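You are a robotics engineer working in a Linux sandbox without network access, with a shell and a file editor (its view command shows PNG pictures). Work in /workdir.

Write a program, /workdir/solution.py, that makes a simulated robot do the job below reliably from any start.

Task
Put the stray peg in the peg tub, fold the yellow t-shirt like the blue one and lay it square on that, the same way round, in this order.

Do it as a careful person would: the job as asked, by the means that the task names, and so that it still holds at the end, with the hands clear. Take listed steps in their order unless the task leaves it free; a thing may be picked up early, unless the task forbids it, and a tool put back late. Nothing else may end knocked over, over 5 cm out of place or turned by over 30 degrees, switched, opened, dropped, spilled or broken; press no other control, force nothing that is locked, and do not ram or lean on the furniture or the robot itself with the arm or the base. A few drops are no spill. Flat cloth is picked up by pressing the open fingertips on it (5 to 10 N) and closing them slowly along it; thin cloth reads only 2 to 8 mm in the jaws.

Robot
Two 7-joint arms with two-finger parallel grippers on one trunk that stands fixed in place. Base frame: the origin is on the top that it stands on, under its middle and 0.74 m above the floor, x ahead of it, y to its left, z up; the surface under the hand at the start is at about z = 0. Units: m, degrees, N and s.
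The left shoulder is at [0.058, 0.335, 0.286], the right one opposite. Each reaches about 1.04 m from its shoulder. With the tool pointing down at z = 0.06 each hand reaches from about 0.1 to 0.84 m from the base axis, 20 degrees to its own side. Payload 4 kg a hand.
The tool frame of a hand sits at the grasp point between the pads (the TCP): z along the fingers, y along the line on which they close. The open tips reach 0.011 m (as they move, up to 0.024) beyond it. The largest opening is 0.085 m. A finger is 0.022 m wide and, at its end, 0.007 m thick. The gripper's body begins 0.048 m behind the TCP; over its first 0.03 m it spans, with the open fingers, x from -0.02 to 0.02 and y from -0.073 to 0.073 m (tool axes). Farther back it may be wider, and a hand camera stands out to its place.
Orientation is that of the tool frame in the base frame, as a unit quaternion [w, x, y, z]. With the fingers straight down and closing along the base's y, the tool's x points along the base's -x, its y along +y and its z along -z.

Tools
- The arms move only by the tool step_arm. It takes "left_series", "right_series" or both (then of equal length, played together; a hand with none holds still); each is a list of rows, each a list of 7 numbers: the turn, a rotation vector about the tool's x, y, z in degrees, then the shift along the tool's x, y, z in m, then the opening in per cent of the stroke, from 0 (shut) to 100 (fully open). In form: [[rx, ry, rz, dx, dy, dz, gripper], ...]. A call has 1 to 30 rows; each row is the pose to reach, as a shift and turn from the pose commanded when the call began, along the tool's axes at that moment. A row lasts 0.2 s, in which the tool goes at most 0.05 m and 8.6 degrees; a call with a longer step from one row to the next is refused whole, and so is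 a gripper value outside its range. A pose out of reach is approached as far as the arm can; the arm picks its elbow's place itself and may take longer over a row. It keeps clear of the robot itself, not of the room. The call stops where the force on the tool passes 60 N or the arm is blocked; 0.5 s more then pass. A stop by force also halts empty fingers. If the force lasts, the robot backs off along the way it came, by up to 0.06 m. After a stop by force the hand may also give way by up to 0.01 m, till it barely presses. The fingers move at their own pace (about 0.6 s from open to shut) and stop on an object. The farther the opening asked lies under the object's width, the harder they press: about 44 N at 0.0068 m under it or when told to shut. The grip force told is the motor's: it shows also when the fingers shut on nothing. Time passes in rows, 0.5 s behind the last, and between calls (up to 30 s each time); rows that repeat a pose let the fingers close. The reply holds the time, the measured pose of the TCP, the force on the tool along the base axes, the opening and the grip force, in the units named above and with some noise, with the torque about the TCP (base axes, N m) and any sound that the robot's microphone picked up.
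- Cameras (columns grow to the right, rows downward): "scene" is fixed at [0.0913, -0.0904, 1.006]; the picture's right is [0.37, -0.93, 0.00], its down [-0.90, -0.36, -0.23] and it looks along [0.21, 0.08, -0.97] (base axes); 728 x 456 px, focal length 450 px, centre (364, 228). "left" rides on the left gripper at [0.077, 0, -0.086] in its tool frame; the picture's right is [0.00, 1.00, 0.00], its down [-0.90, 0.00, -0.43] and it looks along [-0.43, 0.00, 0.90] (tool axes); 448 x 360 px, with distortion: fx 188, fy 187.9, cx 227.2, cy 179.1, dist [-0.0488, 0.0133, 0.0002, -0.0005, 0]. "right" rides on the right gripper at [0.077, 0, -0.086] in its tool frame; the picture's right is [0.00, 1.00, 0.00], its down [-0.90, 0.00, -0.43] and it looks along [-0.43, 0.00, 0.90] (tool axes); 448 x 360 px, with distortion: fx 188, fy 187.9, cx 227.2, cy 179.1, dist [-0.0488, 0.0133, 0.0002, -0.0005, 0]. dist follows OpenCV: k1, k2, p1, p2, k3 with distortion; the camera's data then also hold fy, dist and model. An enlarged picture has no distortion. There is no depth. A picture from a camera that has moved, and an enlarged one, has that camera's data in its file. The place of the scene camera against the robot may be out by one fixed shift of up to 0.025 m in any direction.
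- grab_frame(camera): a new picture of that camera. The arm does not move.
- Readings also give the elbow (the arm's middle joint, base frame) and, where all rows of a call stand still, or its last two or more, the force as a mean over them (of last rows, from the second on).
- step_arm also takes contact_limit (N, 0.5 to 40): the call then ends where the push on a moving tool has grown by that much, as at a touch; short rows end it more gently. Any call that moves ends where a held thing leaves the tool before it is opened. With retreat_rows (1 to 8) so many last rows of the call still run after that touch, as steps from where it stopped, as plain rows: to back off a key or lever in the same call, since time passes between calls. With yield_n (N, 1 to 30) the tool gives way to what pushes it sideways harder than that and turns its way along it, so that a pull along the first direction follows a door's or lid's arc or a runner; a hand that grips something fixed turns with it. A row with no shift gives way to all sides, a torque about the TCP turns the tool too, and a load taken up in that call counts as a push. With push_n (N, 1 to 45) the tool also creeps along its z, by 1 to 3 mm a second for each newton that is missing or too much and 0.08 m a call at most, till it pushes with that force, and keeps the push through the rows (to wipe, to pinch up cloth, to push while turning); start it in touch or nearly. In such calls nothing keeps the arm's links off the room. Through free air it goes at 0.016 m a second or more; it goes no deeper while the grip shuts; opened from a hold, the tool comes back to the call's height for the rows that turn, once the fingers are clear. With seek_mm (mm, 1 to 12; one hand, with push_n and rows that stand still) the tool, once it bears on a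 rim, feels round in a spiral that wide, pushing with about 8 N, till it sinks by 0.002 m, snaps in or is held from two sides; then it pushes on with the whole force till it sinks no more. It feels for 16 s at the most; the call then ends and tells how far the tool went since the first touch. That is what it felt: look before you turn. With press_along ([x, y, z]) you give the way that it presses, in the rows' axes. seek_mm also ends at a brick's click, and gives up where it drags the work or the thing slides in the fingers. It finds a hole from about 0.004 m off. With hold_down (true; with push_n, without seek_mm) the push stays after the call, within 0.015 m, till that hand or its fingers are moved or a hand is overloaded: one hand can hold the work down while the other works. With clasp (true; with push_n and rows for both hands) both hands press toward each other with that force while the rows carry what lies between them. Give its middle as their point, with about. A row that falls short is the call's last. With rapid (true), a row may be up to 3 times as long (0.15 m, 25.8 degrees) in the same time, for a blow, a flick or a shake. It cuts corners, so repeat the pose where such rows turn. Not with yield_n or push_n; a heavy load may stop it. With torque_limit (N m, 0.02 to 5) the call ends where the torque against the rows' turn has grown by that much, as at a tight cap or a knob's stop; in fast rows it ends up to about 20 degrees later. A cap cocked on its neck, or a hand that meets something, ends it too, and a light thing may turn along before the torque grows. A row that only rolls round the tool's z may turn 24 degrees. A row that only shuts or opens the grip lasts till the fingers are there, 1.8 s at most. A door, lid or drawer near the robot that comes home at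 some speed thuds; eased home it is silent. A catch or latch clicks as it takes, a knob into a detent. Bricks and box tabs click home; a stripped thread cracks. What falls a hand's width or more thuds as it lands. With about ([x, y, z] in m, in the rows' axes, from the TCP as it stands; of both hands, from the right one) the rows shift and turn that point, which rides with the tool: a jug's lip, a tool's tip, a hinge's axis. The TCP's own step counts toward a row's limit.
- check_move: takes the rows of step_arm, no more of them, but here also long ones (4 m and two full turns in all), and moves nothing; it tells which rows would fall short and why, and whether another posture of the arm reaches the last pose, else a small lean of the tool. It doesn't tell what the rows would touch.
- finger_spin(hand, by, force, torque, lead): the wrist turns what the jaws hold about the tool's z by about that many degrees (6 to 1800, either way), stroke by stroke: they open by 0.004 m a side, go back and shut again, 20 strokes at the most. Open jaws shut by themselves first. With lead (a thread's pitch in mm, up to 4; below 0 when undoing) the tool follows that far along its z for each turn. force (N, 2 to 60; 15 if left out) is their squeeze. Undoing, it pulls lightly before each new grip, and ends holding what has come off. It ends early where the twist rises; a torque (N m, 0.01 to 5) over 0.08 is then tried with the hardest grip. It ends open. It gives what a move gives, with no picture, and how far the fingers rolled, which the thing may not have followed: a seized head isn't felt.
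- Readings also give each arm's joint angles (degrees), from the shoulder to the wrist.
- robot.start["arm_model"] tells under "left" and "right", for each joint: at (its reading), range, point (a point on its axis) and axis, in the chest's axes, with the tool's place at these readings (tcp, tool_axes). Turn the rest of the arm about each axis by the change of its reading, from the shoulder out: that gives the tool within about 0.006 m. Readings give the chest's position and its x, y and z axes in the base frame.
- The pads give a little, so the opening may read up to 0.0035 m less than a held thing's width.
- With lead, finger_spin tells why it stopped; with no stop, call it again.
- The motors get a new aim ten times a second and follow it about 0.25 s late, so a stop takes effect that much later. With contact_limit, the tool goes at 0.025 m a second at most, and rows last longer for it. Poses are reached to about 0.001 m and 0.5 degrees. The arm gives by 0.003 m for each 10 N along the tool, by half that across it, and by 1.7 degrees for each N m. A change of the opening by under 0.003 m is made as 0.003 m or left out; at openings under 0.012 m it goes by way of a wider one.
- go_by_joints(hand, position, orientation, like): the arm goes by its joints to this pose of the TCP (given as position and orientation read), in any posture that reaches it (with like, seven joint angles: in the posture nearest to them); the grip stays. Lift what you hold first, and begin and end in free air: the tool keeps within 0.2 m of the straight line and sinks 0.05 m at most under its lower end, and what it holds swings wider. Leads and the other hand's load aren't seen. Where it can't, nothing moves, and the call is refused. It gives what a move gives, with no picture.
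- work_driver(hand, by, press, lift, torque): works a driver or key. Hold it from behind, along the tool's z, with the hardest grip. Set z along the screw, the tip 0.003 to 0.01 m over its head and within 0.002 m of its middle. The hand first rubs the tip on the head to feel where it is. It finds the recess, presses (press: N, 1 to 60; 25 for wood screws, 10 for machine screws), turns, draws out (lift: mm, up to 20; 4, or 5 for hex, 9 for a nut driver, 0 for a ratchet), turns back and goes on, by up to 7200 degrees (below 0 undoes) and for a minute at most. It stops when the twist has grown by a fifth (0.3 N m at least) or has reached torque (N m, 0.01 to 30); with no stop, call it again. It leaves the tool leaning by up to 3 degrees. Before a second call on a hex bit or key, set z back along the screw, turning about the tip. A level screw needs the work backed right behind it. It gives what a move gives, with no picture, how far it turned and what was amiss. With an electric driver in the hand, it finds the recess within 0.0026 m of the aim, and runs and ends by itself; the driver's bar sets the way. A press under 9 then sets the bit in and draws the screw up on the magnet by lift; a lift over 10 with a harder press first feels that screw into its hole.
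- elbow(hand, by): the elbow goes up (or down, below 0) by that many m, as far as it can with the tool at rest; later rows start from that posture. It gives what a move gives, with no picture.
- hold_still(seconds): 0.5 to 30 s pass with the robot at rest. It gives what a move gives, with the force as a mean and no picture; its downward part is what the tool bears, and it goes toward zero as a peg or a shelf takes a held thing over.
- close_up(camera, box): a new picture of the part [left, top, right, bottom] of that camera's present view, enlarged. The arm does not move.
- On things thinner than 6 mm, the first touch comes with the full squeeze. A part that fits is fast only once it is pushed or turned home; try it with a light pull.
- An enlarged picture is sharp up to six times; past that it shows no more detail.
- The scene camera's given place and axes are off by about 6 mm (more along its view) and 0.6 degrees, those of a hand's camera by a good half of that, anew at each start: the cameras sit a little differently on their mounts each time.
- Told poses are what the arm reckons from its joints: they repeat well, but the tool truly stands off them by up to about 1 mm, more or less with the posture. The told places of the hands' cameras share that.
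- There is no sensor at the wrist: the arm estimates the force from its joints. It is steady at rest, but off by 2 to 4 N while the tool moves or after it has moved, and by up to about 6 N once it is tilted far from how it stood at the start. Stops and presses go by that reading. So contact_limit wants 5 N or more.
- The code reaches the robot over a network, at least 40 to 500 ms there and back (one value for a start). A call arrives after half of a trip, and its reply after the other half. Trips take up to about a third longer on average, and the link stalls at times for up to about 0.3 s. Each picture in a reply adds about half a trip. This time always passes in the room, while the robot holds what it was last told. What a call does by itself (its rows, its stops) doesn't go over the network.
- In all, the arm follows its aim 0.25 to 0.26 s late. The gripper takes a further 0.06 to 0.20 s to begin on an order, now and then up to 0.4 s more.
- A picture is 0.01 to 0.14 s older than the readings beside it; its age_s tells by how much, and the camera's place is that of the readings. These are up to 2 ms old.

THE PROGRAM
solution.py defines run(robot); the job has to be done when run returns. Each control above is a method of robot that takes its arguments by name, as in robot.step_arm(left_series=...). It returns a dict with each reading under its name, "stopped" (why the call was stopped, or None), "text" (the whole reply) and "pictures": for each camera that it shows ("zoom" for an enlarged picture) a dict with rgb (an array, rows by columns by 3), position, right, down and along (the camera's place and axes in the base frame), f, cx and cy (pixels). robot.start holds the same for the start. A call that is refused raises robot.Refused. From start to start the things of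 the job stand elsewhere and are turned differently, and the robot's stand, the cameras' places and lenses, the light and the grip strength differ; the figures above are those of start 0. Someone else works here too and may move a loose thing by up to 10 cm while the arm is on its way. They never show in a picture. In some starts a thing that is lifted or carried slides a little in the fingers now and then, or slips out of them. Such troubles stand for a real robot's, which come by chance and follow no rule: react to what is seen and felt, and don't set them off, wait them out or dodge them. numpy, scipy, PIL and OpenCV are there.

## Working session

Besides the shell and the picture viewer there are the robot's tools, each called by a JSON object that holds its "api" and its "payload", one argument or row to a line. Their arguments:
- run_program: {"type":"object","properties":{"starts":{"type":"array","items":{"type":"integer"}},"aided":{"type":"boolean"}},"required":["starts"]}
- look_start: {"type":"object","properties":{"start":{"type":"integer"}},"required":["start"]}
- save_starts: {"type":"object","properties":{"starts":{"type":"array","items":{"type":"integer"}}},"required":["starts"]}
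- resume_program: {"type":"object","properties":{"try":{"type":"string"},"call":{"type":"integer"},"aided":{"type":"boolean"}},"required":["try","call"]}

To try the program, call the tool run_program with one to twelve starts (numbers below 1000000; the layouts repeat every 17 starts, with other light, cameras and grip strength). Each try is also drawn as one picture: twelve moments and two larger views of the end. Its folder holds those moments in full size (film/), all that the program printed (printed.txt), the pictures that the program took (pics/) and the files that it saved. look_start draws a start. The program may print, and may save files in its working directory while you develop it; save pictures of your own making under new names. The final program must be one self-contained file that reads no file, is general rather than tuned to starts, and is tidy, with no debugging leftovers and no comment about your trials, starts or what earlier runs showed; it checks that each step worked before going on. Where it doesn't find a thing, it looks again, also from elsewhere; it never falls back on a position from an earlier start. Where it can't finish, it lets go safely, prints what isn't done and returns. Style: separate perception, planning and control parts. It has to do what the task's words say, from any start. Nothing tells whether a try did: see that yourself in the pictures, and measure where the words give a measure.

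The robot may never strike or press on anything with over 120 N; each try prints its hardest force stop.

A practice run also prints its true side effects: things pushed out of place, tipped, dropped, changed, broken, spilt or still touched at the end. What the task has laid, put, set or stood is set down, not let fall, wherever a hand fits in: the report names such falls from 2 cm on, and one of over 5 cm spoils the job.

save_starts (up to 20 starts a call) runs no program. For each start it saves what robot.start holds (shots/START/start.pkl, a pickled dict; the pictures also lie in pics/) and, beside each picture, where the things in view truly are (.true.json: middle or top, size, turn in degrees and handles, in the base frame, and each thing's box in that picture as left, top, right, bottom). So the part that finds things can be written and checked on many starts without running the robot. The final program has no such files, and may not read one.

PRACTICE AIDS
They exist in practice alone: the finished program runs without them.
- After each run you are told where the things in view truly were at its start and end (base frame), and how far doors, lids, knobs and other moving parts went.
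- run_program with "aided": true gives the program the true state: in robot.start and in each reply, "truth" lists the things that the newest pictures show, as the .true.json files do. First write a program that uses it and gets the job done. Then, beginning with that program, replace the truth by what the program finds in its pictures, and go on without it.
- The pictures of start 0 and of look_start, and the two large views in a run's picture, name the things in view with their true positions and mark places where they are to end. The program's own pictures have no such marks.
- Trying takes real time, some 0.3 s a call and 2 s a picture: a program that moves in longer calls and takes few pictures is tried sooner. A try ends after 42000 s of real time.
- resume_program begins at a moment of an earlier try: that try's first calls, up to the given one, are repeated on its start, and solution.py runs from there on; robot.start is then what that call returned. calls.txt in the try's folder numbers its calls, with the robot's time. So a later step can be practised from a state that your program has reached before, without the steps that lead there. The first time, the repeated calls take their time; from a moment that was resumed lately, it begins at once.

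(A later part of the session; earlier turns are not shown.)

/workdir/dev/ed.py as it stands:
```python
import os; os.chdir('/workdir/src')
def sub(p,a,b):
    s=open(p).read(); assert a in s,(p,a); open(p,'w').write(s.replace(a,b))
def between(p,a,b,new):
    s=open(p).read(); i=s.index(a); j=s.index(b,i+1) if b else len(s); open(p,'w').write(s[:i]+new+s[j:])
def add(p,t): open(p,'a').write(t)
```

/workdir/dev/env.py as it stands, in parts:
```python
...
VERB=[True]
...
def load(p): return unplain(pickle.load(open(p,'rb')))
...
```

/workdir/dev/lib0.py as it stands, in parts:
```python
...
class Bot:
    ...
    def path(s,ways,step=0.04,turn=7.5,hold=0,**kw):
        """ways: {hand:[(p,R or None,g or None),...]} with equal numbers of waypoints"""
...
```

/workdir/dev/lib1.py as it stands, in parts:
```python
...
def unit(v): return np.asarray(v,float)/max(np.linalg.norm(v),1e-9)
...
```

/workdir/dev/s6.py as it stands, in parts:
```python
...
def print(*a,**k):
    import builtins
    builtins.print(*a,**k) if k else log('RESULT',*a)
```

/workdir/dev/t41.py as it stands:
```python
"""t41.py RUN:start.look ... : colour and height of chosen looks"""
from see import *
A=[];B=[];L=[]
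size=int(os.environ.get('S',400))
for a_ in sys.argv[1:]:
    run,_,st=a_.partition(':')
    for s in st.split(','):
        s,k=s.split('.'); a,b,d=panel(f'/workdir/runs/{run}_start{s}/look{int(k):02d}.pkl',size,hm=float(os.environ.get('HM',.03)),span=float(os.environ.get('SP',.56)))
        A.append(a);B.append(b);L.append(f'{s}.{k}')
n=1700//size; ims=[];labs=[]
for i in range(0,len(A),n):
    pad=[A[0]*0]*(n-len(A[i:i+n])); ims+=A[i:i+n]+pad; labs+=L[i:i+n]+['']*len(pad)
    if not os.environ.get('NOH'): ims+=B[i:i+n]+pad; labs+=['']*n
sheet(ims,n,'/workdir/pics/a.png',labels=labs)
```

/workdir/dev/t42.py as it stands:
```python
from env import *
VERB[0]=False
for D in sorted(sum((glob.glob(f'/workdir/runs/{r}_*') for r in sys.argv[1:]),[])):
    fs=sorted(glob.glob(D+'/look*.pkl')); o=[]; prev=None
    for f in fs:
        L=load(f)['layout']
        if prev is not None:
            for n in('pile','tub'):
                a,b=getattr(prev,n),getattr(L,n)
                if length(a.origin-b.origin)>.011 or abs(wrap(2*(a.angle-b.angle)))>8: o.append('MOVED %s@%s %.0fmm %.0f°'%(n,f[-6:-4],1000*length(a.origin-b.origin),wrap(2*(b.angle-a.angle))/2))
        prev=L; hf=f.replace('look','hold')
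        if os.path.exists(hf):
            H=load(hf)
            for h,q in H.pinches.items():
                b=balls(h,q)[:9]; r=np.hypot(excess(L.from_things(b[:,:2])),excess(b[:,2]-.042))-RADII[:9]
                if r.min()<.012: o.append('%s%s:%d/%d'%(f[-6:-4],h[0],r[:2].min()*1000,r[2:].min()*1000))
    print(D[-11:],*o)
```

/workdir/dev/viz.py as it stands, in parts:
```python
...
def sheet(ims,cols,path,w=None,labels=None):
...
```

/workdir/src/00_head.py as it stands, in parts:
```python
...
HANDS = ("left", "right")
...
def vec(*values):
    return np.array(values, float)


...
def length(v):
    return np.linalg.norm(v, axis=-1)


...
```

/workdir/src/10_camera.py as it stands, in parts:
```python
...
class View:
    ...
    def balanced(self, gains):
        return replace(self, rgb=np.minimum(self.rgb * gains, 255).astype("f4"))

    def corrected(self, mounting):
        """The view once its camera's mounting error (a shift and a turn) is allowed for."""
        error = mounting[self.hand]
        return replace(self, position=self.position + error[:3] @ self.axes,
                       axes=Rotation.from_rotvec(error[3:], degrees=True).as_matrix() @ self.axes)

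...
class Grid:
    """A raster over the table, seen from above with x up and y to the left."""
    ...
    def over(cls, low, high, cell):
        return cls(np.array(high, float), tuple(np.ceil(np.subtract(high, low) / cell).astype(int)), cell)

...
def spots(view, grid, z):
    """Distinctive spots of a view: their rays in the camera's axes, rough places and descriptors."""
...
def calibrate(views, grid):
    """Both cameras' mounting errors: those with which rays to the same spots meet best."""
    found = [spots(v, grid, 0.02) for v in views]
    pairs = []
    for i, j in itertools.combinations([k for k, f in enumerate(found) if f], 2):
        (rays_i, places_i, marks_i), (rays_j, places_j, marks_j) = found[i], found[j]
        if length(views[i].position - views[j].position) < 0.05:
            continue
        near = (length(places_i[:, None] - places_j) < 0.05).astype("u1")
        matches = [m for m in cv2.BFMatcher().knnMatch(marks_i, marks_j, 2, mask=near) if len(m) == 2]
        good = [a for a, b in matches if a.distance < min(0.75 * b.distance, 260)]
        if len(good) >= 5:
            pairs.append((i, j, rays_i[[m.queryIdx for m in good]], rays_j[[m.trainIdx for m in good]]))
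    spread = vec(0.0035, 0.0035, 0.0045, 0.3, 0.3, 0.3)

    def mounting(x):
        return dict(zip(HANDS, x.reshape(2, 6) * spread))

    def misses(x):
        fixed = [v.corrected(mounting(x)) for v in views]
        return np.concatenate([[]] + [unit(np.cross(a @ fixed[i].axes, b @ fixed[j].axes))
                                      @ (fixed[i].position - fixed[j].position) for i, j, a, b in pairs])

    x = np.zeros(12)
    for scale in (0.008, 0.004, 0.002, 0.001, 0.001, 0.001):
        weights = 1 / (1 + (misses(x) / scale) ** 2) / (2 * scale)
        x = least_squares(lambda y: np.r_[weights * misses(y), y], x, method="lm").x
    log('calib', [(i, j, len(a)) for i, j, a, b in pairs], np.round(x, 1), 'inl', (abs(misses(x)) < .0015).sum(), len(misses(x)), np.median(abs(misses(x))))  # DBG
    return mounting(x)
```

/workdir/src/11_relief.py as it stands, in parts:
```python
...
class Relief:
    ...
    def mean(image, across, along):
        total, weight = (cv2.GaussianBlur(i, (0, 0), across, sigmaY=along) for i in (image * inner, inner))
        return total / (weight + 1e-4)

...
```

```bash
cd /workdir; grep -h calib runs/044_*/log.txt | sed -E 's/calib \[.*\)\] //' ; grep calib runs/044_start89/log.txt; cd dev; python3 t41.py 044:89.3,89.4,89.10,96.3; grep -E 'flat\?|LOOK|lay |PLAN|HELD|MISSED' ../runs/044_start96/log.txt | cut -c1-200
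```

```text
[-0.2 -0.7 -0.5 -0.7 -0.  -0.4 -0.3  0.1  0.1  0.3  0.2  0.1] inl 466 694 0.000726111643496147
[-0.4 -0.7  0.8 -0.6 -0.5 -0.3  0.7 -0.  -0.3 -0.3 -0.5  0.2] inl 552 688 0.0005099413106636644
[-0.1 -0.  -0.7 -0.2  0.9 -1.4 -0.6  0.2  0.4  0.3  0.1  0.9] inl 664 963 0.0007928200916467326
[ 0.2 -0.7 -0.5 -0.8 -0.7  0.1  0.6 -0.   0.3  0.  -0.2 -0.9] inl 353 596 0.0010098555049180185
[ 0.6 -0.1  0.4 -0.5 -0.3 -0.3  0.4  0.  -0.1  0.1 -0.6  0.8] inl 712 1052 0.000752590074313649
[-0.2 -0.2 -0.2 -0.3  0.2  0.6  0.5  0.6  0.2  0.4 -0.4  0.3] inl 629 979 0.0007961997703062771
[ 0.6 -0.8 -0.5  0.2 -0.7  0.   0.6  0.3  0.3  0.  -0.2 -1.1] inl 784 1117 0.0006825643172730828
[-0.2 -0.7 -0.3 -1.1 -0.1  0.2 -0.3  1.1  0.5  1.   0.4  0.6] inl 238 679 0.0030990024716896825
[ 0.1 -0.6 -0.9 -0.6 -0.2 -1.2 -0.   0.7  0.4  0.1  0.7 -0.1] inl 772 1162 0.0007951775288565647
[ 0.2 -0.1  0.7  0.4  0.4 -0.2 -0.7  0.7 -0.6 -0.1  1.2 -0.1] inl 811 1065 0.000602850628149383
[ 0.8 -0.2 -0.3 -0.6 -0.5 -0.3  0.8  0.3  0.5  0.5 -0.3 -0.8] inl 528 902 0.0010637095463481038
[-0.5 -0.9 -0.7 -0.2  0.7 -0.3 -0.5 -0.1 -0.4 -0.8 -0.3 -0.3] inl 1134 1386 0.0005734826049550736
calib [(0, 2, 43), (0, 3, 21), (0, 4, 12), (0, 5, 5), (0, 8, 25), (0, 9, 10), (1, 2, 11), (1, 3, 26), (1, 4, 13), (1, 5, 27), (1, 8, 7), (1, 9, 21), (2, 3, 39), (2, 4, 24), (2, 5, 7), (2, 6, 13), (3, 4, 16), (3, 5, 36), (3, 6, 31), (3, 7, 6), (3, 8, 23), (4, 5, 5), (4, 8, 6), (5, 7, 14), (5, 8, 9), (5, 9, 30), (6, 8, 83), (6, 9, 35), (7, 8, 10), (7, 9, 29), (8, 9, 42)] [-0.2 -0.7 -0.3 -1.1 -0.1  0.2 -0.3  1.1  0.5  1.   0.4  0.6] inl 238 679 0.0030990024716896825
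LOOK 1 area 0.030 open 0.23 floor [0. 0. 0.]
  flat? mis 22.7 ang -63 [0.5 0.3 0.  0. ] down  [0.0367 0.0516 0.055 ]
PLAN corners {'left': ([0.234, 0.207], 83, [2.0, 18.0]), 'right': ([0.396, 0.074], 35, [0.0, 0.0])} [0.6 0.7] -51 0.35
MISSED ['left']
HELD span 0.254 [3.3, 3.9] {'left': [38, 37, 11, 26, 10], 'right': [28, 41, 29, 3, 21]}
lay corners ['left', 'right'] 0.242 [0.2  0.14] 5
LOOK 2 area 0.091 open 0.63 floor [-0.0034 -0.0054  0.0006]
  flat? mis 15.7 ang 155 [1.  0.7 0.  0. ] up CUFF [0.0114 0.0233 0.0279]
PLAN corners {'left': ([0.183, 0.016], -44, [-2.0, 2.0]), 'right': ([0.419, 0.003], 52, [0.0, 0.0])} [0.8 0.6] -87 0.5
HELD span 0.281 [4.5, 2.4] {'left': [29, 44, 43, 3, 25], 'right': [3, 33, 49, 29, 38]}
lay corners ['left', 'right'] 0.269 [0.2  0.14] 5
LOOK 3 area 0.092 open 0.64 floor [ 0.0083  0.0068 -0.0047]
  flat? mis 18.5 ang 93 [0.  0.5 0.2 0.9] down  [0.0068 0.0222 0.0259]
PLAN corners {'left': ([0.526, 0.292], -34, [0.0, 0.0]), 'right': ([0.179, 0.011], -47, [2.0, -2.0])} [0.7 0.2] 51 0.08
HELD span 0.511 [4.5, 3.6] {'left': [51, 33, 6, 38, 14], 'right': [1, 30, 53, 33, 45]}
lay corners ['left', 'right'] 0.499 [0.32 0.05] 35
LOOK 4 area 0.061 open 0.45 floor [ 0.0083  0.0068 -0.0047]
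  flat? mis 17.3 ang 154 [1.  0.5 0.  0.1] down CUFF [0.0146 0.0268 0.031 ]
PLAN corners {'left': ([0.161, 0.283], 12, [-32.0, 6.0]), 'right': ([0.489, 0.129], 99, [0.0, 0.0])} [0.9 0.6] -65 1.52
MISSED ['left']
HELD span 0.511 [2.1, 2.7] {'left': [50, 30, 7, 50, 28], 'right': [32, 48, 48, 2, 26]}
lay corners ['left', 'right'] 0.499 [0.29 0.02] 35
LOOK 5 area 0.089 open 0.63 floor [-0.0021 -0.0085  0.0013]
  flat? mis 14.9 ang -45 [0.9 0.5 0.4 0.3] down  [0.0053 0.0126 0.0174]
PLAN corners {'left': ([0.369, 0.221], 38, [-4.0, -2.0]), 'right': ([0.534, -0.055], 59, [0.0, 0.0])} [0.3 0.2] -31 0.09
MISSED ['right']
HELD span 0.336 [3.3, 2.7] {'left': [31, 6, 30, 43, 42], 'right': [13, 34, 44, 24, 35]}
lay corners ['left', 'right'] 0.324 [0.18 0.14] -5
LOOK 6 area 0.100 open 0.68 floor [ 0.001  -0.0046 -0.0019]
  flat? mis 16.1 ang -14 [0.  0.6 0.5 0.9] down  [0.0066 0.011  0.0148]
PLAN corners {'left': ([0.428, 0.292], -32, [0.0, 0.0]), 'right': ([0.446, -0.002], 55, [0.0, 0.0])} [0.7 0.2] -3 0.0
HELD span 0.329 [2.4, 2.4] {'left': [50, 35, 2, 44, 29], 'right': [44, 48, 33, 21, 5]}
lay corners ['left', 'right'] 0.317 [0.18 0.14] -5
LOOK 7 area 0.124 open 0.84 floor [ 0.0059 -0.002  -0.0031]
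  flat? mis 7.8 ang -166 [1.  1.  0.5 0.7] up  [0.0051 0.0114 0.0146]
PLAN hem {'left': ([0.494, 0.271], -76, [0.0, 0.0]), 'right': ([0.559, -0.008], 104, [0.0, 0.0])} [0. 0.] -13 0.0
MISSED ['right']
HELD span 0.280 [2.4, 0.3] {'left': [30, 4, 38, 49, 47], 'right': [46, 29, 49, 48, 54]}
lay corners ['left'] 0.0 [0.17 0.12] 5
LOOK 8 area 0.048 open 0.35 floor [ 0.0059 -0.002  -0.0031]
  flat? mis 19.4 ang -61 [0.8 0.5 0.  0. ] down CUFF [0.0271 0.0537 0.06  ]
PLAN corners {'left': ([0.172, 0.139], 50, [12.0, 14.0]), 'right': ([0.563, 0.065], 80, [0.0, 0.0])} [0.1 0.4] -79 0.63
MISSED ['right']
LOOK 9 area 0.050 open 0.36 floor [ 0.0059 -0.002  -0.0031]
  flat? mis 19.5 ang -64 [0.7 0.5 0.  0. ] down CUFF [0.0239 0.0521 0.0618]
PLAN corners {'left': ([0.238, 0.155], 14, [-14.0, -4.0]), 'right': ([0.546, 0.11], 122, [0.0, 0.0])} [0.1 0.5] -82 0.6
HELD span 0.407 [3.6, 2.7] {'left': [20, 5, 34, 40, 41], 'right': [30, 43, 40, 12, 20]}
lay corners ['left', 'right'] 0.395 [0.18 0.14] -5
LOOK 10 area 0.088 open 0.6 floor [-0.0004 -0.0111  0.0031]
  flat? mis 16.1 ang 155 [0.9 0.6 0.4 0. ] down  [0.0077 0.0145 0.0171]
PLAN corners {'left': ([0.453, 0.187], -49, [0.0, 0.0]), 'right': ([0.334, -0.055], 58, [-10.0, -18.0])} [1.  0.1] 26 0.4
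HELD span 0.297 [2.4, 2.4] {'left': [48, 36, 2, 44, 29], 'right': [46, 43, 29, 26, 3]}
lay corners ['left', 'right'] 0.285 [0.17 0.11] 0
LOOK 11 area 0.111 open 0.76 floor [ 0.0078 -0.0046 -0.0025]
  flat? mis 10.4 ang 4 [0.9 0.7 0.1 0.8] up CUFF [0.0067 0.0182 0.0228]
PLAN corners {'left': ([0.218, 0.235], -38, [-14.0, 10.0]), 'right': ([0.534, 0.026], 39, [0.0, 0.0])} [0.7 0.2] -57 0.39
HELD span 0.461 [3.3, 0.3] {'left': [46, 31, 9, 44, 28], 'right': [66, 58, 52, 69, 58]}
lay corners ['left'] 0.0 [0.17 0.12] 5
LOOK 12 area 0.043 open 0.32 floor [ 0.0078 -0.0046 -0.0025]
  flat? mis 22.3 ang -61 [0.3 0.5 0.  0. ] down CUFF [0.03   0.0454 0.0478]
PLAN corners {'left': ([0.497, 0.148], -71, [0.0, 0.0]), 'right': ([0.125, 0.161], 53, [0.0, 0.0])} [0.7 0.9] 92 0.65
HELD span 0.492 [3.9, 4.8] {'left': [22, 21, 49, 4, 26], 'right': [49, 32, 3, 49, 27]}
lay corners ['left', 'right'] 0.48 [0.28 0.02] 35
LOOK 13 area 0.055 open 0.41 floor [ 0.0078 -0.0046 -0.0025]
  flat? mis 18.1 ang -52 [0.8 0.5 0.1 0.1] down CUFF [0.0136 0.0201 0.0322]
PLAN corners {'left': ([0.337, 0.302], -11, [-8.0, 2.0]), 'right': ([0.411, -0.16], 57, [0.0, 0.0])} [0.9 1. ] -9 0.11
HELD span 0.520 [2.4, 2.7] {'left': [4, 31, 52, 31, 42], 'right': [53, 34, 3, 48, 28]}
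lay corners ['left', 'right'] 0.508 [0.28 0.01] 35
LOOK 14 area 0.099 open 0.7 floor [-0.0068 -0.0015  0.0031]
  flat? mis 15.9 ang -50 [0.7 0.6 0.3 0.2] up  [0.0061 0.0109 0.0131]
PLAN corners {'left': ([0.428, 0.277], -19, [0.0, 0.0]), 'right': ([0.488, -0.079], 62, [0.0, 0.0])} [0.9 0. ] -10 0.0
HELD span 0.417 [2.4, 2.4] {'left': [34, 48, 49, 3, 28], 'right': [51, 41, 15, 41, 14]}
lay corners ['left', 'right'] 0.405 [0.16 0.15] -10
RESULT Not done: fold the yellow t-shirt and lay it on the blue one (the yellow shirt could not be spread flat).
```

View /workdir/pics/a.png

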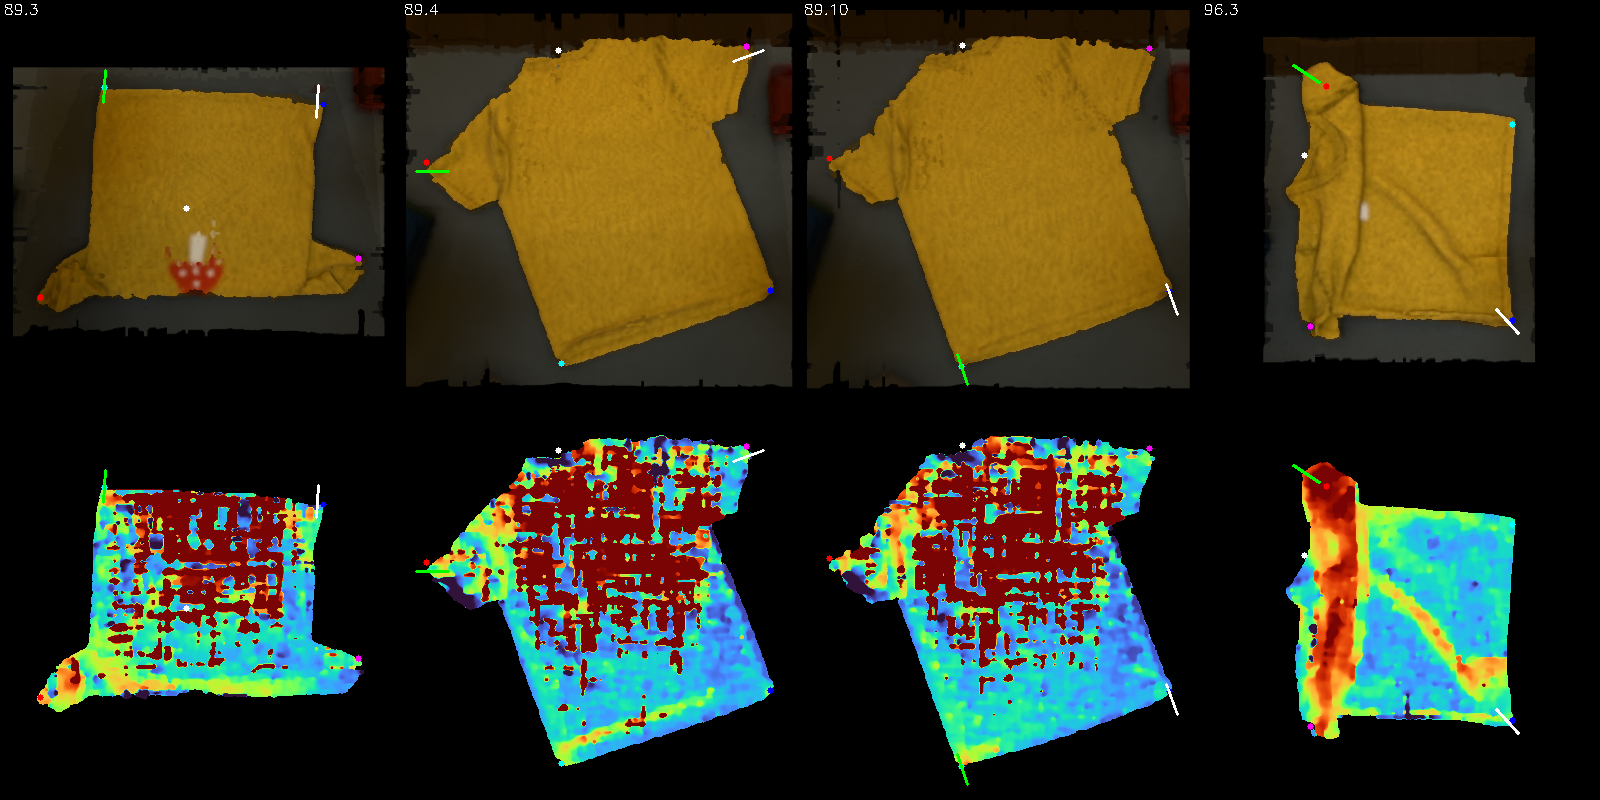

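```bash
cd /workdir/dev; head -12 ../runs/044_start89/log.txt | cut -c1-400; cat > t45.py <<'E'
from env import *
import env
VERB[0]=False
def pairs_of(views,grid):
    found = [spots(v, grid, 0.02) for v in views]
    pairs = []
    for i, j in itertools.combinations([k for k, f in enumerate(found) if f], 2):
        (rays_i, places_i, marks_i), (rays_j, places_j, marks_j) = found[i], found[j]
        if length(views[i].position - views[j].position) < 0.05: continue
        near = (length(places_i[:, None] - places_j) < 0.05).astype("u1")
        matches = [m for m in cv2.BFMatcher().knnMatch(marks_i, marks_j, 2, mask=near) if len(m) == 2]
        good = [a for a, b in matches if a.distance < min(0.75 * b.distance, 260)]
        if len(good) >= 5: pairs.append((i, j, rays_i[[m.queryIdx for m in good]], rays_j[[m.trainIdx for m in good]]))
    return pairs
if __name__=='__main__':
  for D in sys.argv[1:]:
    D='/workdir/runs/'+D
    views,close=load(D+'/calib.pkl'); d=load(D+'/look01.pkl')
    vs=[v.balanced(d['gains'][v.hand]) for v in views+close]
    for k,v in enumerate(vs): print(k,v.hand,v.position,v.focal)
    P=pairs_of(vs,Grid.over((0.1, -0.35), (0.66, 0.65), 0.0015))
    fx=[v.corrected(d['mounting']) for v in vs]
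    for i,j,a,b in P:
        m=unit(np.cross(a @ fx[i].axes, b @ fx[j].axes))@ (fx[i].position - fx[j].position)
        print(i,j,len(a),np.percentile(m*1000,[25,50,75]).round(1))
E
python3 t45.py 044_start89
```

```text
  [3.4 2s] | l [0.4  0.29 0.42] s-90 l[0. 0.] d[ 0. -0.  0.] g85.1 F[0.2, 1.9, 0.7] e0.35 | r [ 0.4  -0.09  0.42] s90 l[0. 0.] d[ 0.  0. -0.] g85.1 F[-1.9, -1.1, -1.9] e-0.25
  [6.8 7s] | l [0.42  0.251 0.5  ] s0 l[6. 0.] d[0. 1. 0.] g85.1 F[1.0, 0.9, -0.1] e0.31 | r [ 0.401 -0.05   0.5  ] s0 l[8. 0.] d[ 1.  0. -0.] g85.1 F[0.1, -0.5, -3.0] e-0.22
  straighten left [39.1, 5.2, 30.0, 66.1, -1.6, 103.7, -9.8] [15.3, 5.4, 2.0, 65.4, 1.3, 103.5, -12.9]
  [9.0 8s] | l [0.42 0.25 0.5 ] s0 l[6. 0.] d[ 0.  0. -0.] g85.1 F[1.5, 0.8, 0.0] e0.33
  straighten right [65.1, 16.6, 35.8, 53.8, -5.8, 105.5, -32.9] [41.9, 15.8, -2.4, 52.6, 6.4, 105.7, -42.1]
  [11.6 9s] | r [ 0.401 -0.05   0.5  ] s0 l[8. 0.] d[ 1.  0. -0.] g85.1 F[0.2, 0.4, 0.3] e-0.26
calib [(0, 2, 43), (0, 3, 21), (0, 4, 12), (0, 5, 5), (0, 8, 25), (0, 9, 10), (1, 2, 11), (1, 3, 26), (1, 4, 13), (1, 5, 27), (1, 8, 7), (1, 9, 21), (2, 3, 39), (2, 4, 24), (2, 5, 7), (2, 6, 13), (3, 4, 16), (3, 5, 36), (3, 6, 31), (3, 7, 6), (3, 8, 23), (4, 5, 5), (4, 8, 6), (5, 7, 14), (5, 8, 9), (5, 9, 30), (6, 8, 83), (6, 9, 35), (7, 8, 10), (7, 9, 29), (8, 9, 42)] [-0.2 -0.7 -0.3 -1.1 -0.1  0
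  [17.1 28s] | l [0.32 0.21 0.5 ] s0 l[4. 0.] d[-0.  0. -0.] g85.1 F[1.2, -0.6, 0.9] e0.35 | r [ 0.3  -0.09  0.5 ] s0 l[6. 0.] d[-0. -0.  0.] g85.1 F[0.1, -0.5, -1.4] e-0.32
layout Layout(table=Box(origin=array([0.2405, 0.168 ]), angle=0.0, size=array([0.681, 1.194]), top=0.0), tub=Box(origin=array([ 0.49358112, -0.12836609]), angle=np.float64(92.48955297470093), size=array([0.1335723 , 0.09630316]), top=0.04), pile=Box(origin=array([0.27236653, 0.50922624]), angle=np.float64(160.34617614746094), size=array([0.22124146, 0.18532074]), top=0.04))
  [18.8 32s] | l [0.28 0.21 0.46] s0 l[-2.  0.] d[-0. -0. -0.] g85.1 F[0.7, -0.8, 1.2] e0.35 | r [ 0.28 -0.09  0.46] s0 l[-2.  0.] d[ 0. -0. -0.] g85.1 F[-1.4, 0.3, -0.6] e-0.32
   cand 0.07 [ 0.274 -0.084] [0.073 0.018] 0.18 1.0 1.0 0.17
peg Box(origin=array([ 0.27353304, -0.0835094 ]), angle=164.04175281168443, size=array([0.07299616, 0.01839535]), top=0.01) Pose(p=array([ 0.27353304, -0.0835094 ,  0.026     ]), side=np.float64(-15.958247188315568), lean=array([-6.,  2.]), gap=0.034) 0.0
0 left [0.401 0.214 0.505] [188.  187.9]
1 right [ 0.4   -0.013  0.505] [188.  187.9]
2 left [0.485 0.25  0.593] [188.  187.9]
3 right [ 0.462 -0.05   0.595] [188.  187.9]
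4 left [0.444 0.279 0.351] [188.  187.9]
5 right [ 0.352 -0.166  0.419] [188.  187.9]
6 left [0.401 0.215 0.505] [541.4 541.4]
7 right [ 0.4   -0.013  0.505] [757.1 757.1]
8 left [0.485 0.25  0.592] [842.6 842.6]
9 right [ 0.462 -0.05   0.595] [818.2 818.2]
0 2 43 [-3.  -1.7 -0.2]
0 3 21 [-5.6 -0.5  0.5]
0 4 12 [ 1.3  3.8 12.9]
0 5 5 [5.9 6.3 6.4]
0 8 25 [-1.1 -0.   0.2]
0 9 10 [0.2 0.8 1.3]
1 2 11 [11.  18.8 27.1]
1 3 26 [2.4 4.  4.9]
1 4 13 [1.4 3.2 3.8]
1 5 27 [2.3 3.8 9. ]
1 8 7 [-1.4 -0.8  0. ]
1 9 21 [4.8 5.2 5.9]
2 3 39 [-3.2 -0.6 12. ]
2 4 24 [-39.4   2.1   7.2]
2 5 7 [-3.8 -0.4  8.2]
2 6 13 [-1.2 -0.9  0.6]
3 4 16 [-13.5  -2.8   4.5]
3 5 36 [-3.7  8.1  8.6]
3 6 31 [-1.3 -1.1 -0.8]
3 7 6 [3.6 4.2 5.4]
3 8 23 [-4.2 -4.  -2.7]
4 5 5 [-6.6  7.8  8.9]
4 8 6 [4.7 5.6 5.7]
5 7 14 [3.3 4.4 4.9]
5 8 9 [2.5 3.7 5.2]
5 9 30 [7.3 7.6 7.9]
6 8 83 [-0.3  0.1  0.4]
6 9 35 [-0.1  0.1  0.5]
7 8 10 [-0.3  0.1  0.8]
7 9 29 [4.6 5.2 5.5]
8 9 42 [-3.2 -2.8 -2. ]
```

```bash
cd /workdir/dev; cat > t46.py <<'E'
from t45 import *
spread = vec(0.0035, 0.0035, 0.0045, 0.3, 0.3, 0.3)
def mounting(x): return dict(zip(HANDS, x.reshape(2, 6) * spread))
D='/workdir/runs/'+sys.argv[1]
views,close=load(D+'/calib.pkl'); d=load(D+'/look01.pkl')
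vs=[v.balanced(d['gains'][v.hand]) for v in views+close]
pairs=pairs_of(vs,Grid.over((0.1, -0.35), (0.66, 0.65), 0.0015))
def run(pairs,x,scales):
    def misses(x):
        fixed = [v.corrected(mounting(x)) for v in vs]
        return np.concatenate([[]] + [unit(np.cross(a @ fixed[i].axes, b @ fixed[j].axes)) @ (fixed[i].position - fixed[j].position) for i, j, a, b in pairs])
    for scale in scales:
        weights = 1 / (1 + (misses(x) / scale) ** 2) / (2 * scale)
        x = least_squares(lambda y: np.r_[weights * misses(y), y], x, method="lm").x
    m=misses(x); print(x.round(1),(abs(m)<.0015).sum(),len(m)); return x
run(pairs,np.zeros(12),(0.008, 0.004, 0.002, 0.001, 0.001, 0.001))
run(pairs,np.zeros(12),(0.016,0.008,.008,.008, 0.004,.004,.004,.004, 0.002,.002,.002,.002, 0.001, 0.001, 0.001))
for drop in ([0,6],[1,7],[2,8],[3,9],[4,5]):
    print(drop); run([p for p in pairs if p[0] not in drop and p[1] not in drop],np.zeros(12),(0.008, 0.004, 0.002, 0.001, 0.001, 0.001))
sheet([cv2.resize(bgr(np.clip(v.rgb,0,255).astype('u1')),(336,270)) for v in vs],5,'/workdir/pics/a.png')
E
python3 t46.py 044_start89
```

```text
[-0.2 -0.7 -0.3 -1.1 -0.1  0.2 -0.3  1.1  0.5  1.   0.4  0.6] 238 679
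[-0.1 -1.1 -1.1 -0.9 -0.3 -0.4 -0.6  1.4  1.5  1.5  0.8  0.1] 431 679
[0, 6]
[-0.3 -0.6 -0.3 -0.4  0.1 -0.1 -0.8  0.5  0.2  0.4  0.7  0.2] 32 401
[1, 7]
[-0.2 -0.3  0.1 -0.7  0.2  0.4 -0.   1.   0.2  0.7  0.1  0.1] 198 515
[2, 8]
[-0.5  0.  -0.1 -0.   0.2  0.3 -0.6  0.8  0.5  0.7  0.6 -0. ] 88 337
[3, 9]
[-0.1 -0.8 -0.6 -0.9 -0.1 -0.2 -0.4  0.4  0.4  0.3  0.3 -0.1] 150 314
[4, 5]
[-0.2 -0.6 -0.4 -0.9 -0.  -0.1 -0.7  1.2  0.8  1.1  0.5  0.4] 233 475
```

View /workdir/pics/a.png

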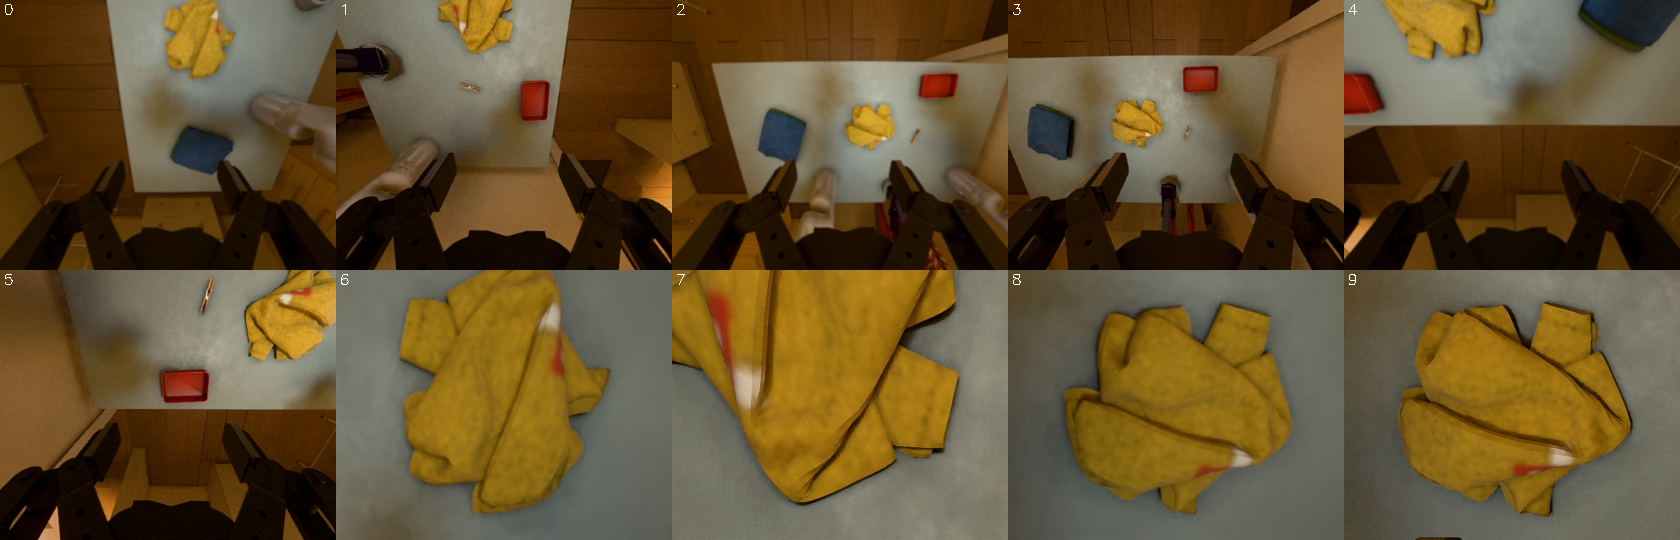

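```bash
cd /workdir/dev; cat > t47.py <<'E'
from t45 import *
import time
spread = vec(0.0035, 0.0035, 0.0045, 0.3, 0.3, 0.3)
def mounting(x): return dict(zip(HANDS, x.reshape(2, 6) * spread))
seen=set()
for f in sorted(glob.glob('/workdir/runs/0[34]*/calib.pkl'))[::-1]:
    D=os.path.dirname(f)
    if not os.path.exists(D+'/look01.pkl') or D.split('_')[1] in seen: continue
    seen.add(D.split('_')[1])
    views,close=load(D+'/calib.pkl'); d=load(D+'/look01.pkl')
    vs=[v.balanced(d['gains'][v.hand]) for v in views+close]
    pairs=pairs_of(vs,Grid.over((0.1, -0.35), (0.66, 0.65), 0.0015))
    def misses(x):
        fixed = [v.corrected(mounting(x)) for v in vs]
        return np.concatenate([[]] + [unit(np.cross(a @ fixed[i].axes, b @ fixed[j].axes)) @ (fixed[i].position - fixed[j].position) for i, j, a, b in pairs])
    def run(scales,norm):
        x=np.zeros(12)
        for scale in scales:
            weights = 1 / (1 + (misses(x) / scale) ** 2) / (norm or 2 * scale)
            x = least_squares(lambda y: np.r_[weights * misses(y), y], x, method="lm").x
        m=misses(x); return x,(abs(m)<.0015).sum()
    t=time.time()
    r=[run((0.008, 0.004, 0.002, 0.001, 0.001, 0.001),0),run(np.geomspace(.016,.001,12).tolist()+[.001]*2,.002),run(np.geomspace(.016,.0015,12).tolist(),.0012)]
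    print(D[-11:],len(misses(r[0][0])),[a[1] for a in r],'dx %.2f %.2f'%(abs(r[0][0]-r[1][0]).max(),abs(r[2][0]-r[1][0]).max()),'rms x %.2f %.2f %.2f'%tuple(np.sqrt((a[0]**2).mean()) for a in r),'%.1fs'%(time.time()-t),flush=True)
    if len(seen)>=40: break
E
python3 t47.py
```

```text
044_start97 1386 [np.int64(1134), np.int64(1132), np.int64(1137)] dx 0.05 0.41 rms x 0.53 0.54 0.67 1.5s
044_start96 902 [np.int64(528), np.int64(535), np.int64(536)] dx 0.20 0.46 rms x 0.53 0.59 0.67 1.6s
044_start94 1065 [np.int64(811), np.int64(814), np.int64(818)] dx 0.19 0.47 rms x 0.56 0.62 0.75 1.5s
044_start92 1162 [np.int64(772), np.int64(777), np.int64(781)] dx 0.24 0.52 rms x 0.59 0.65 0.81 1.5s
044_start89 679 [np.int64(238), np.int64(435), np.int64(373)] dx 0.93 9.64 rms x 0.64 0.95 3.78 2.2s
044_start88 1117 [np.int64(784), np.int64(785), np.int64(790)] dx 0.20 0.24 rms x 0.55 0.58 0.63 1.6s
044_start87 979 [np.int64(629), np.int64(632), np.int64(635)] dx 0.13 1.09 rms x 0.37 0.40 0.71 1.5s
044_start86 1052 [np.int64(712), np.int64(714), np.int64(719)] dx 0.19 0.25 rms x 0.42 0.45 0.52 1.6s
044_start85 596 [np.int64(353), np.int64(351), np.int64(356)] dx 0.21 2.18 rms x 0.53 0.57 1.14 1.6s
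044_start84 963 [np.int64(664), np.int64(682), np.int64(685)] dx 0.59 0.26 rms x 0.63 0.85 0.93 1.4s
044_start83 688 [np.int64(552), np.int64(552), np.int64(552)] dx 0.22 0.32 rms x 0.49 0.53 0.63 1.0s
044_start82 694 [np.int64(466), np.int64(465), np.int64(469)] dx 0.02 0.34 rms x 0.36 0.37 0.44 1.4s
043_start81 754 [np.int64(520), np.int64(517), np.int64(523)] dx 0.04 0.27 rms x 0.50 0.50 0.56 1.4s
043_start80 619 [np.int64(436), np.int64(437), np.int64(442)] dx 0.06 0.39 rms x 0.35 0.36 0.43 1.2s
043_start79 1041 [np.int64(720), np.int64(717), np.int64(716)] dx 0.19 0.30 rms x 0.59 0.65 0.74 2.1s
043_start78 1141 [np.int64(958), np.int64(956), np.int64(956)] dx 0.05 0.23 rms x 0.47 0.48 0.54 1.5s
043_start77 937 [np.int64(622), np.int64(623), np.int64(621)] dx 0.17 0.62 rms x 0.44 0.47 0.61 1.6s
043_start76 636 [np.int64(440), np.int64(441), np.int64(444)] dx 0.23 0.69 rms x 0.54 0.62 0.78 1.4s
043_start75 868 [np.int64(501), np.int64(501), np.int64(506)] dx 0.14 0.29 rms x 0.39 0.44 0.57 1.5s
043_start74 828 [np.int64(662), np.int64(661), np.int64(662)] dx 0.19 0.56 rms x 0.59 0.65 0.77 1.4s
043_start73 702 [np.int64(539), np.int64(540), np.int64(543)] dx 0.07 0.28 rms x 0.37 0.39 0.47 1.4s
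043_start72 771 [np.int64(479), np.int64(480), np.int64(488)] dx 0.06 0.80 rms x 0.45 0.46 0.62 1.4s
043_start71 967 [np.int64(597), np.int64(600), np.int64(608)] dx 0.33 0.63 rms x 0.30 0.37 0.62 1.4s
043_start70 846 [np.int64(548), np.int64(547), np.int64(557)] dx 0.05 0.65 rms x 0.33 0.34 0.51 1.4s
```

```bash
cd /workdir/dev; cat > t48.py <<'E'
from t45 import *
spread = vec(0.0035, 0.0035, 0.0045, 0.3, 0.3, 0.3)
def mounting(x): return dict(zip(HANDS, x.reshape(2, 6) * spread))
rng=np.random.default_rng(0); tot=[]
S={'old':((0.008, 0.004, 0.002, 0.001, 0.001, 0.001),lambda s:2*s),'b':(np.geomspace(.016,.001,12).tolist()+[.001]*2,lambda s:.002),
 'c':(np.geomspace(.012,.001,16).tolist()+[.001]*2,lambda s:.0015+s/2),'d':(np.geomspace(.012,.001,20).tolist(),lambda s:.001+s)}
for f in sorted(glob.glob('/workdir/runs/04*/calib.pkl'))[::-1][:14]:
    D=os.path.dirname(f)
    views,close=load(D+'/calib.pkl'); d=load(D+'/look01.pkl')
    vs0=[v.balanced(d['gains'][v.hand]) for v in views+close]
    pairs=pairs_of(vs0,Grid.over((0.1, -0.35), (0.66, 0.65), 0.0015))
    def misses(x,vs):
        fixed = [v.corrected(mounting(x)) for v in vs]
        return np.concatenate([[]] + [unit(np.cross(a @ fixed[i].axes, b @ fixed[j].axes)) @ (fixed[i].position - fixed[j].position) for i, j, a, b in pairs])
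    def run(vs,scales,norm):
        x=np.zeros(12)
        for scale in scales:
            weights = 1 / (1 + (misses(x,vs) / scale) ** 2) / norm(scale)
            x = least_squares(lambda y: np.r_[weights * misses(y,vs), y], x, method="lm").x
        return x,(abs(misses(x,vs))<.0015).sum()
    x0,n0=run(vs0,*S['b']); good=[v.corrected(mounting(x0)) for v in vs0]
    R=[]
    for k in range(10):
        e=rng.normal(size=12)*1.1
        vs=[v.corrected(mounting(e)) for v in good]
        R.append([run(vs,*s)[1]/n0 for s in S.values()])
    R=np.array(R); tot.append(R); print(D[-11:],(R<.9).sum(0),R.min(0),[run(vs0,*s)[1] for s in S.values()],flush=True)
print((np.vstack(tot)<.9).mean(0))
E
timeout 560 python3 t48.py
```

```text
044_start97 [0 0 0 0] [0.994 0.995 0.991 0.991] [np.int64(1134), np.int64(1132), np.int64(1133), np.int64(1135)]
044_start96 [3 0 0 0] [0.779 0.957 0.951 0.948] [np.int64(528), np.int64(535), np.int64(535), np.int64(535)]
044_start94 [0 0 0 0] [0.907 0.989 0.988 0.988] [np.int64(811), np.int64(814), np.int64(814), np.int64(814)]
044_start92 [0 0 0 0] [0.907 0.992 0.992 0.986] [np.int64(772), np.int64(777), np.int64(774), np.int64(774)]
044_start89 [0 0 0 0] [0.924 0.975 0.975 0.975] [np.int64(238), np.int64(435), np.int64(433), np.int64(432)]
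044_start88 [1 0 0 0] [0.897 0.989 0.985 0.985] [np.int64(784), np.int64(785), np.int64(784), np.int64(785)]
044_start87 [0 0 0 0] [0.934 0.978 0.981 0.984] [np.int64(629), np.int64(632), np.int64(629), np.int64(629)]
044_start86 [0 0 0 0] [0.979 0.99  0.987 0.989] [np.int64(712), np.int64(714), np.int64(714), np.int64(714)]
044_start85 [4 0 0 0] [0.67  0.98  0.977 0.98 ] [np.int64(353), np.int64(351), np.int64(351), np.int64(351)]
044_start84 [0 0 0 0] [0.972 0.997 0.991 0.996] [np.int64(664), np.int64(682), np.int64(684), np.int64(685)]
044_start83 [0 0 0 0] [0.98  0.984 0.98  0.98 ] [np.int64(552), np.int64(552), np.int64(552), np.int64(552)]
044_start82 [1 0 0 0] [0.781 0.97  0.968 0.97 ] [np.int64(466), np.int64(465), np.int64(464), np.int64(464)]
043_start81 [0 0 0 0] [0.94  0.979 0.979 0.969] [np.int64(520), np.int64(517), np.int64(517), np.int64(518)]
043_start80 [3 0 0 0] [0.721 0.954 0.934 0.908] [np.int64(436), np.int64(437), np.int64(436), np.int64(436)]
[0.086 0.    0.    0.   ]
```

```bash
cd /workdir/dev; cat > /tmp/p.py <<'E'
from ed import *
sub('10_camera.py','''    for scale in (0.008, 0.004, 0.002, 0.001, 0.001, 0.001):
        weights = 1 / (1 + (misses(x) / scale) ** 2) / (2 * scale)''','''    for scale in np.geomspace(0.012, 0.001, 18):
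        weights = 1 / (1 + (misses(x) / scale) ** 2) / (0.0015 + scale / 2)''')
E
PYTHONPATH=.:$PYTHONPATH python3 /tmp/p.py; python3 t42.py 044; grep -E '^layout|^tub|^peg' ../runs/044_start96/log.txt | cut -c1-420; cat see.py; ls ../runs/044_start96
```

```text
044_start82
044_start83 02l:9/15
044_start84
044_start85 05l:4/21 06r:5/21
044_start86 04r:-3/18 MOVED pile@06 12mm 0° 06r:8/27
044_start87 02l:-1/9
044_start88 05l:5/14 06r:2/21
044_start89 04r:11/26 06l:7/19 08r:11/25 11l:-1/19 11r:1/16
044_start92 05l:1/9 13l:28/11
044_start94 04r:-3/21 06r:-3/22 07l:3/12 09l:-1/12 10r:3/24
044_start96 MOVED tub@04 45mm 12° 04l:79/8 MOVED tub@08 14mm 5° 10r:-3/24
044_start97 03l:-4/17 07r:0/19 10l:9/22
layout Layout(table=Box(origin=array([0.215 , 0.1155]), angle=0.0, size=array([0.63 , 1.203]), top=0.0), tub=Box(origin=array([ 0.34447914, -0.10209988]), angle=np.float64(78.2317123413086), size=array([0.13442813, 0.09404518]), top=0.04), pile=Box(origin=array([0.33000552, 0.45715704]), angle=np.float64(29.981639862060547), size=array([0.22518327, 0.18650475]), top=0.04))
peg Box(origin=array([ 0.10418867, -0.00841034]), angle=78.89404253884926, size=array([0.07171393, 0.0183624 ]), top=0.01) Pose(p=array([ 0.10418867, -0.00841034,  0.026     ]), side=np.float64(78.89404253884923), lean=array([-18., -16.]), gap=0.034) 0.0
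tub Box(origin=array([ 0.34690691, -0.09709268]), angle=np.float64(77.96940612792969), size=array([0.13442813, 0.09404518]), top=0.04)
"""see.py RUN[:start,..] [first last] [size] [h]: looks of runs, one row per start"""
from env import *
def panel(f,size,hm=0.05,span=0.56):
    d=load(f); R=d['relief']; a,b,px=draw(R,size=size,hm=hm,span=span)
    t=d['truth'].get('yellow t-shirt')
    for im in (a,b):
        if t:
            for p,c in zip(t['own_corners']+[t['neck']],[(255,0,0),(255,255,0),(0,0,255),(255,0,255),(255,255,255)]): cv2.circle(im,px(p),3,c,-1)
        hf=f.replace('look','hold')
        if os.path.exists(hf):
            H=load(hf)
            for h,q in (H.pinches if hasattr(H,'pinches') else H).items():
                n=heading(q.side+90)*q.gap/2; cv2.line(im,px(q.p[:2]-n),px(q.p[:2]+n),(0,255,0) if h=='left' else (255,255,255),2)
    return a,b,d
if __name__=='__main__':
    run,_,st=sys.argv[1].partition(':'); A=sys.argv[2:]
    lo,hi=(int(A[0]),int(A[1])) if len(A)>1 else (1,99); size=int(A[2]) if len(A)>2 else 300; H='h' in A
    ds=[f'/workdir/runs/{run}_start{s}' for s in st.split(',')] if st else sorted(glob.glob(f'/workdir/runs/{run}_*'),key=lambda d:int(d.split('start')[1]))
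    rows=[];labs=[]
    for d in ds:
        fs=sorted(glob.glob(d+'/look*.pkl')); fs=fs[lo:] if lo<0 else [f for f in fs if lo<=int(f[-6:-4])<=hi]
        ps=[panel(f,size,span=0.3 if 'z' in A else 0.56) for f in fs]
        rows.append([p[0] for p in ps]); labs.append([f"{d.split('start')[1]}.{int(f[-6:-4])}" for f in fs])
        if H: rows.append([p[1] for p in ps]); labs.append(['']*len(ps))
    n=max(map(len,rows)); blank=np.zeros_like(rows[0][0])
    per=max(1,1650//(n*size))
    if H and per>1:
        rows=[r+[blank]*(n-len(r)) for r in rows]; labs=[l+['']*(n-len(l)) for l in labs]
    sheet([x for r in rows for x in r+[blank]*(n-len(r))],n*per,'/workdir/pics/a.png',labels=[x for l in labs for x in l+['']*(n-len(l))])
calib.pkl
calls.txt
film.png
hold01.pkl
hold02.pkl
hold03.pkl
hold04.pkl
hold05.pkl
hold06.pkl
hold07.pkl
hold08.pkl
hold09.pkl
hold10.pkl
hold11.pkl
hold12.pkl
hold13.pkl
hold14.pkl
log.txt
look01.pkl
look02.pkl
look03.pkl
look04.pkl
look05.pkl
look06.pkl
look07.pkl
look08.pkl
look09.pkl
look10.pkl
look11.pkl
look12.pkl
look13.pkl
look14.pkl
printed.txt
solution.py
```

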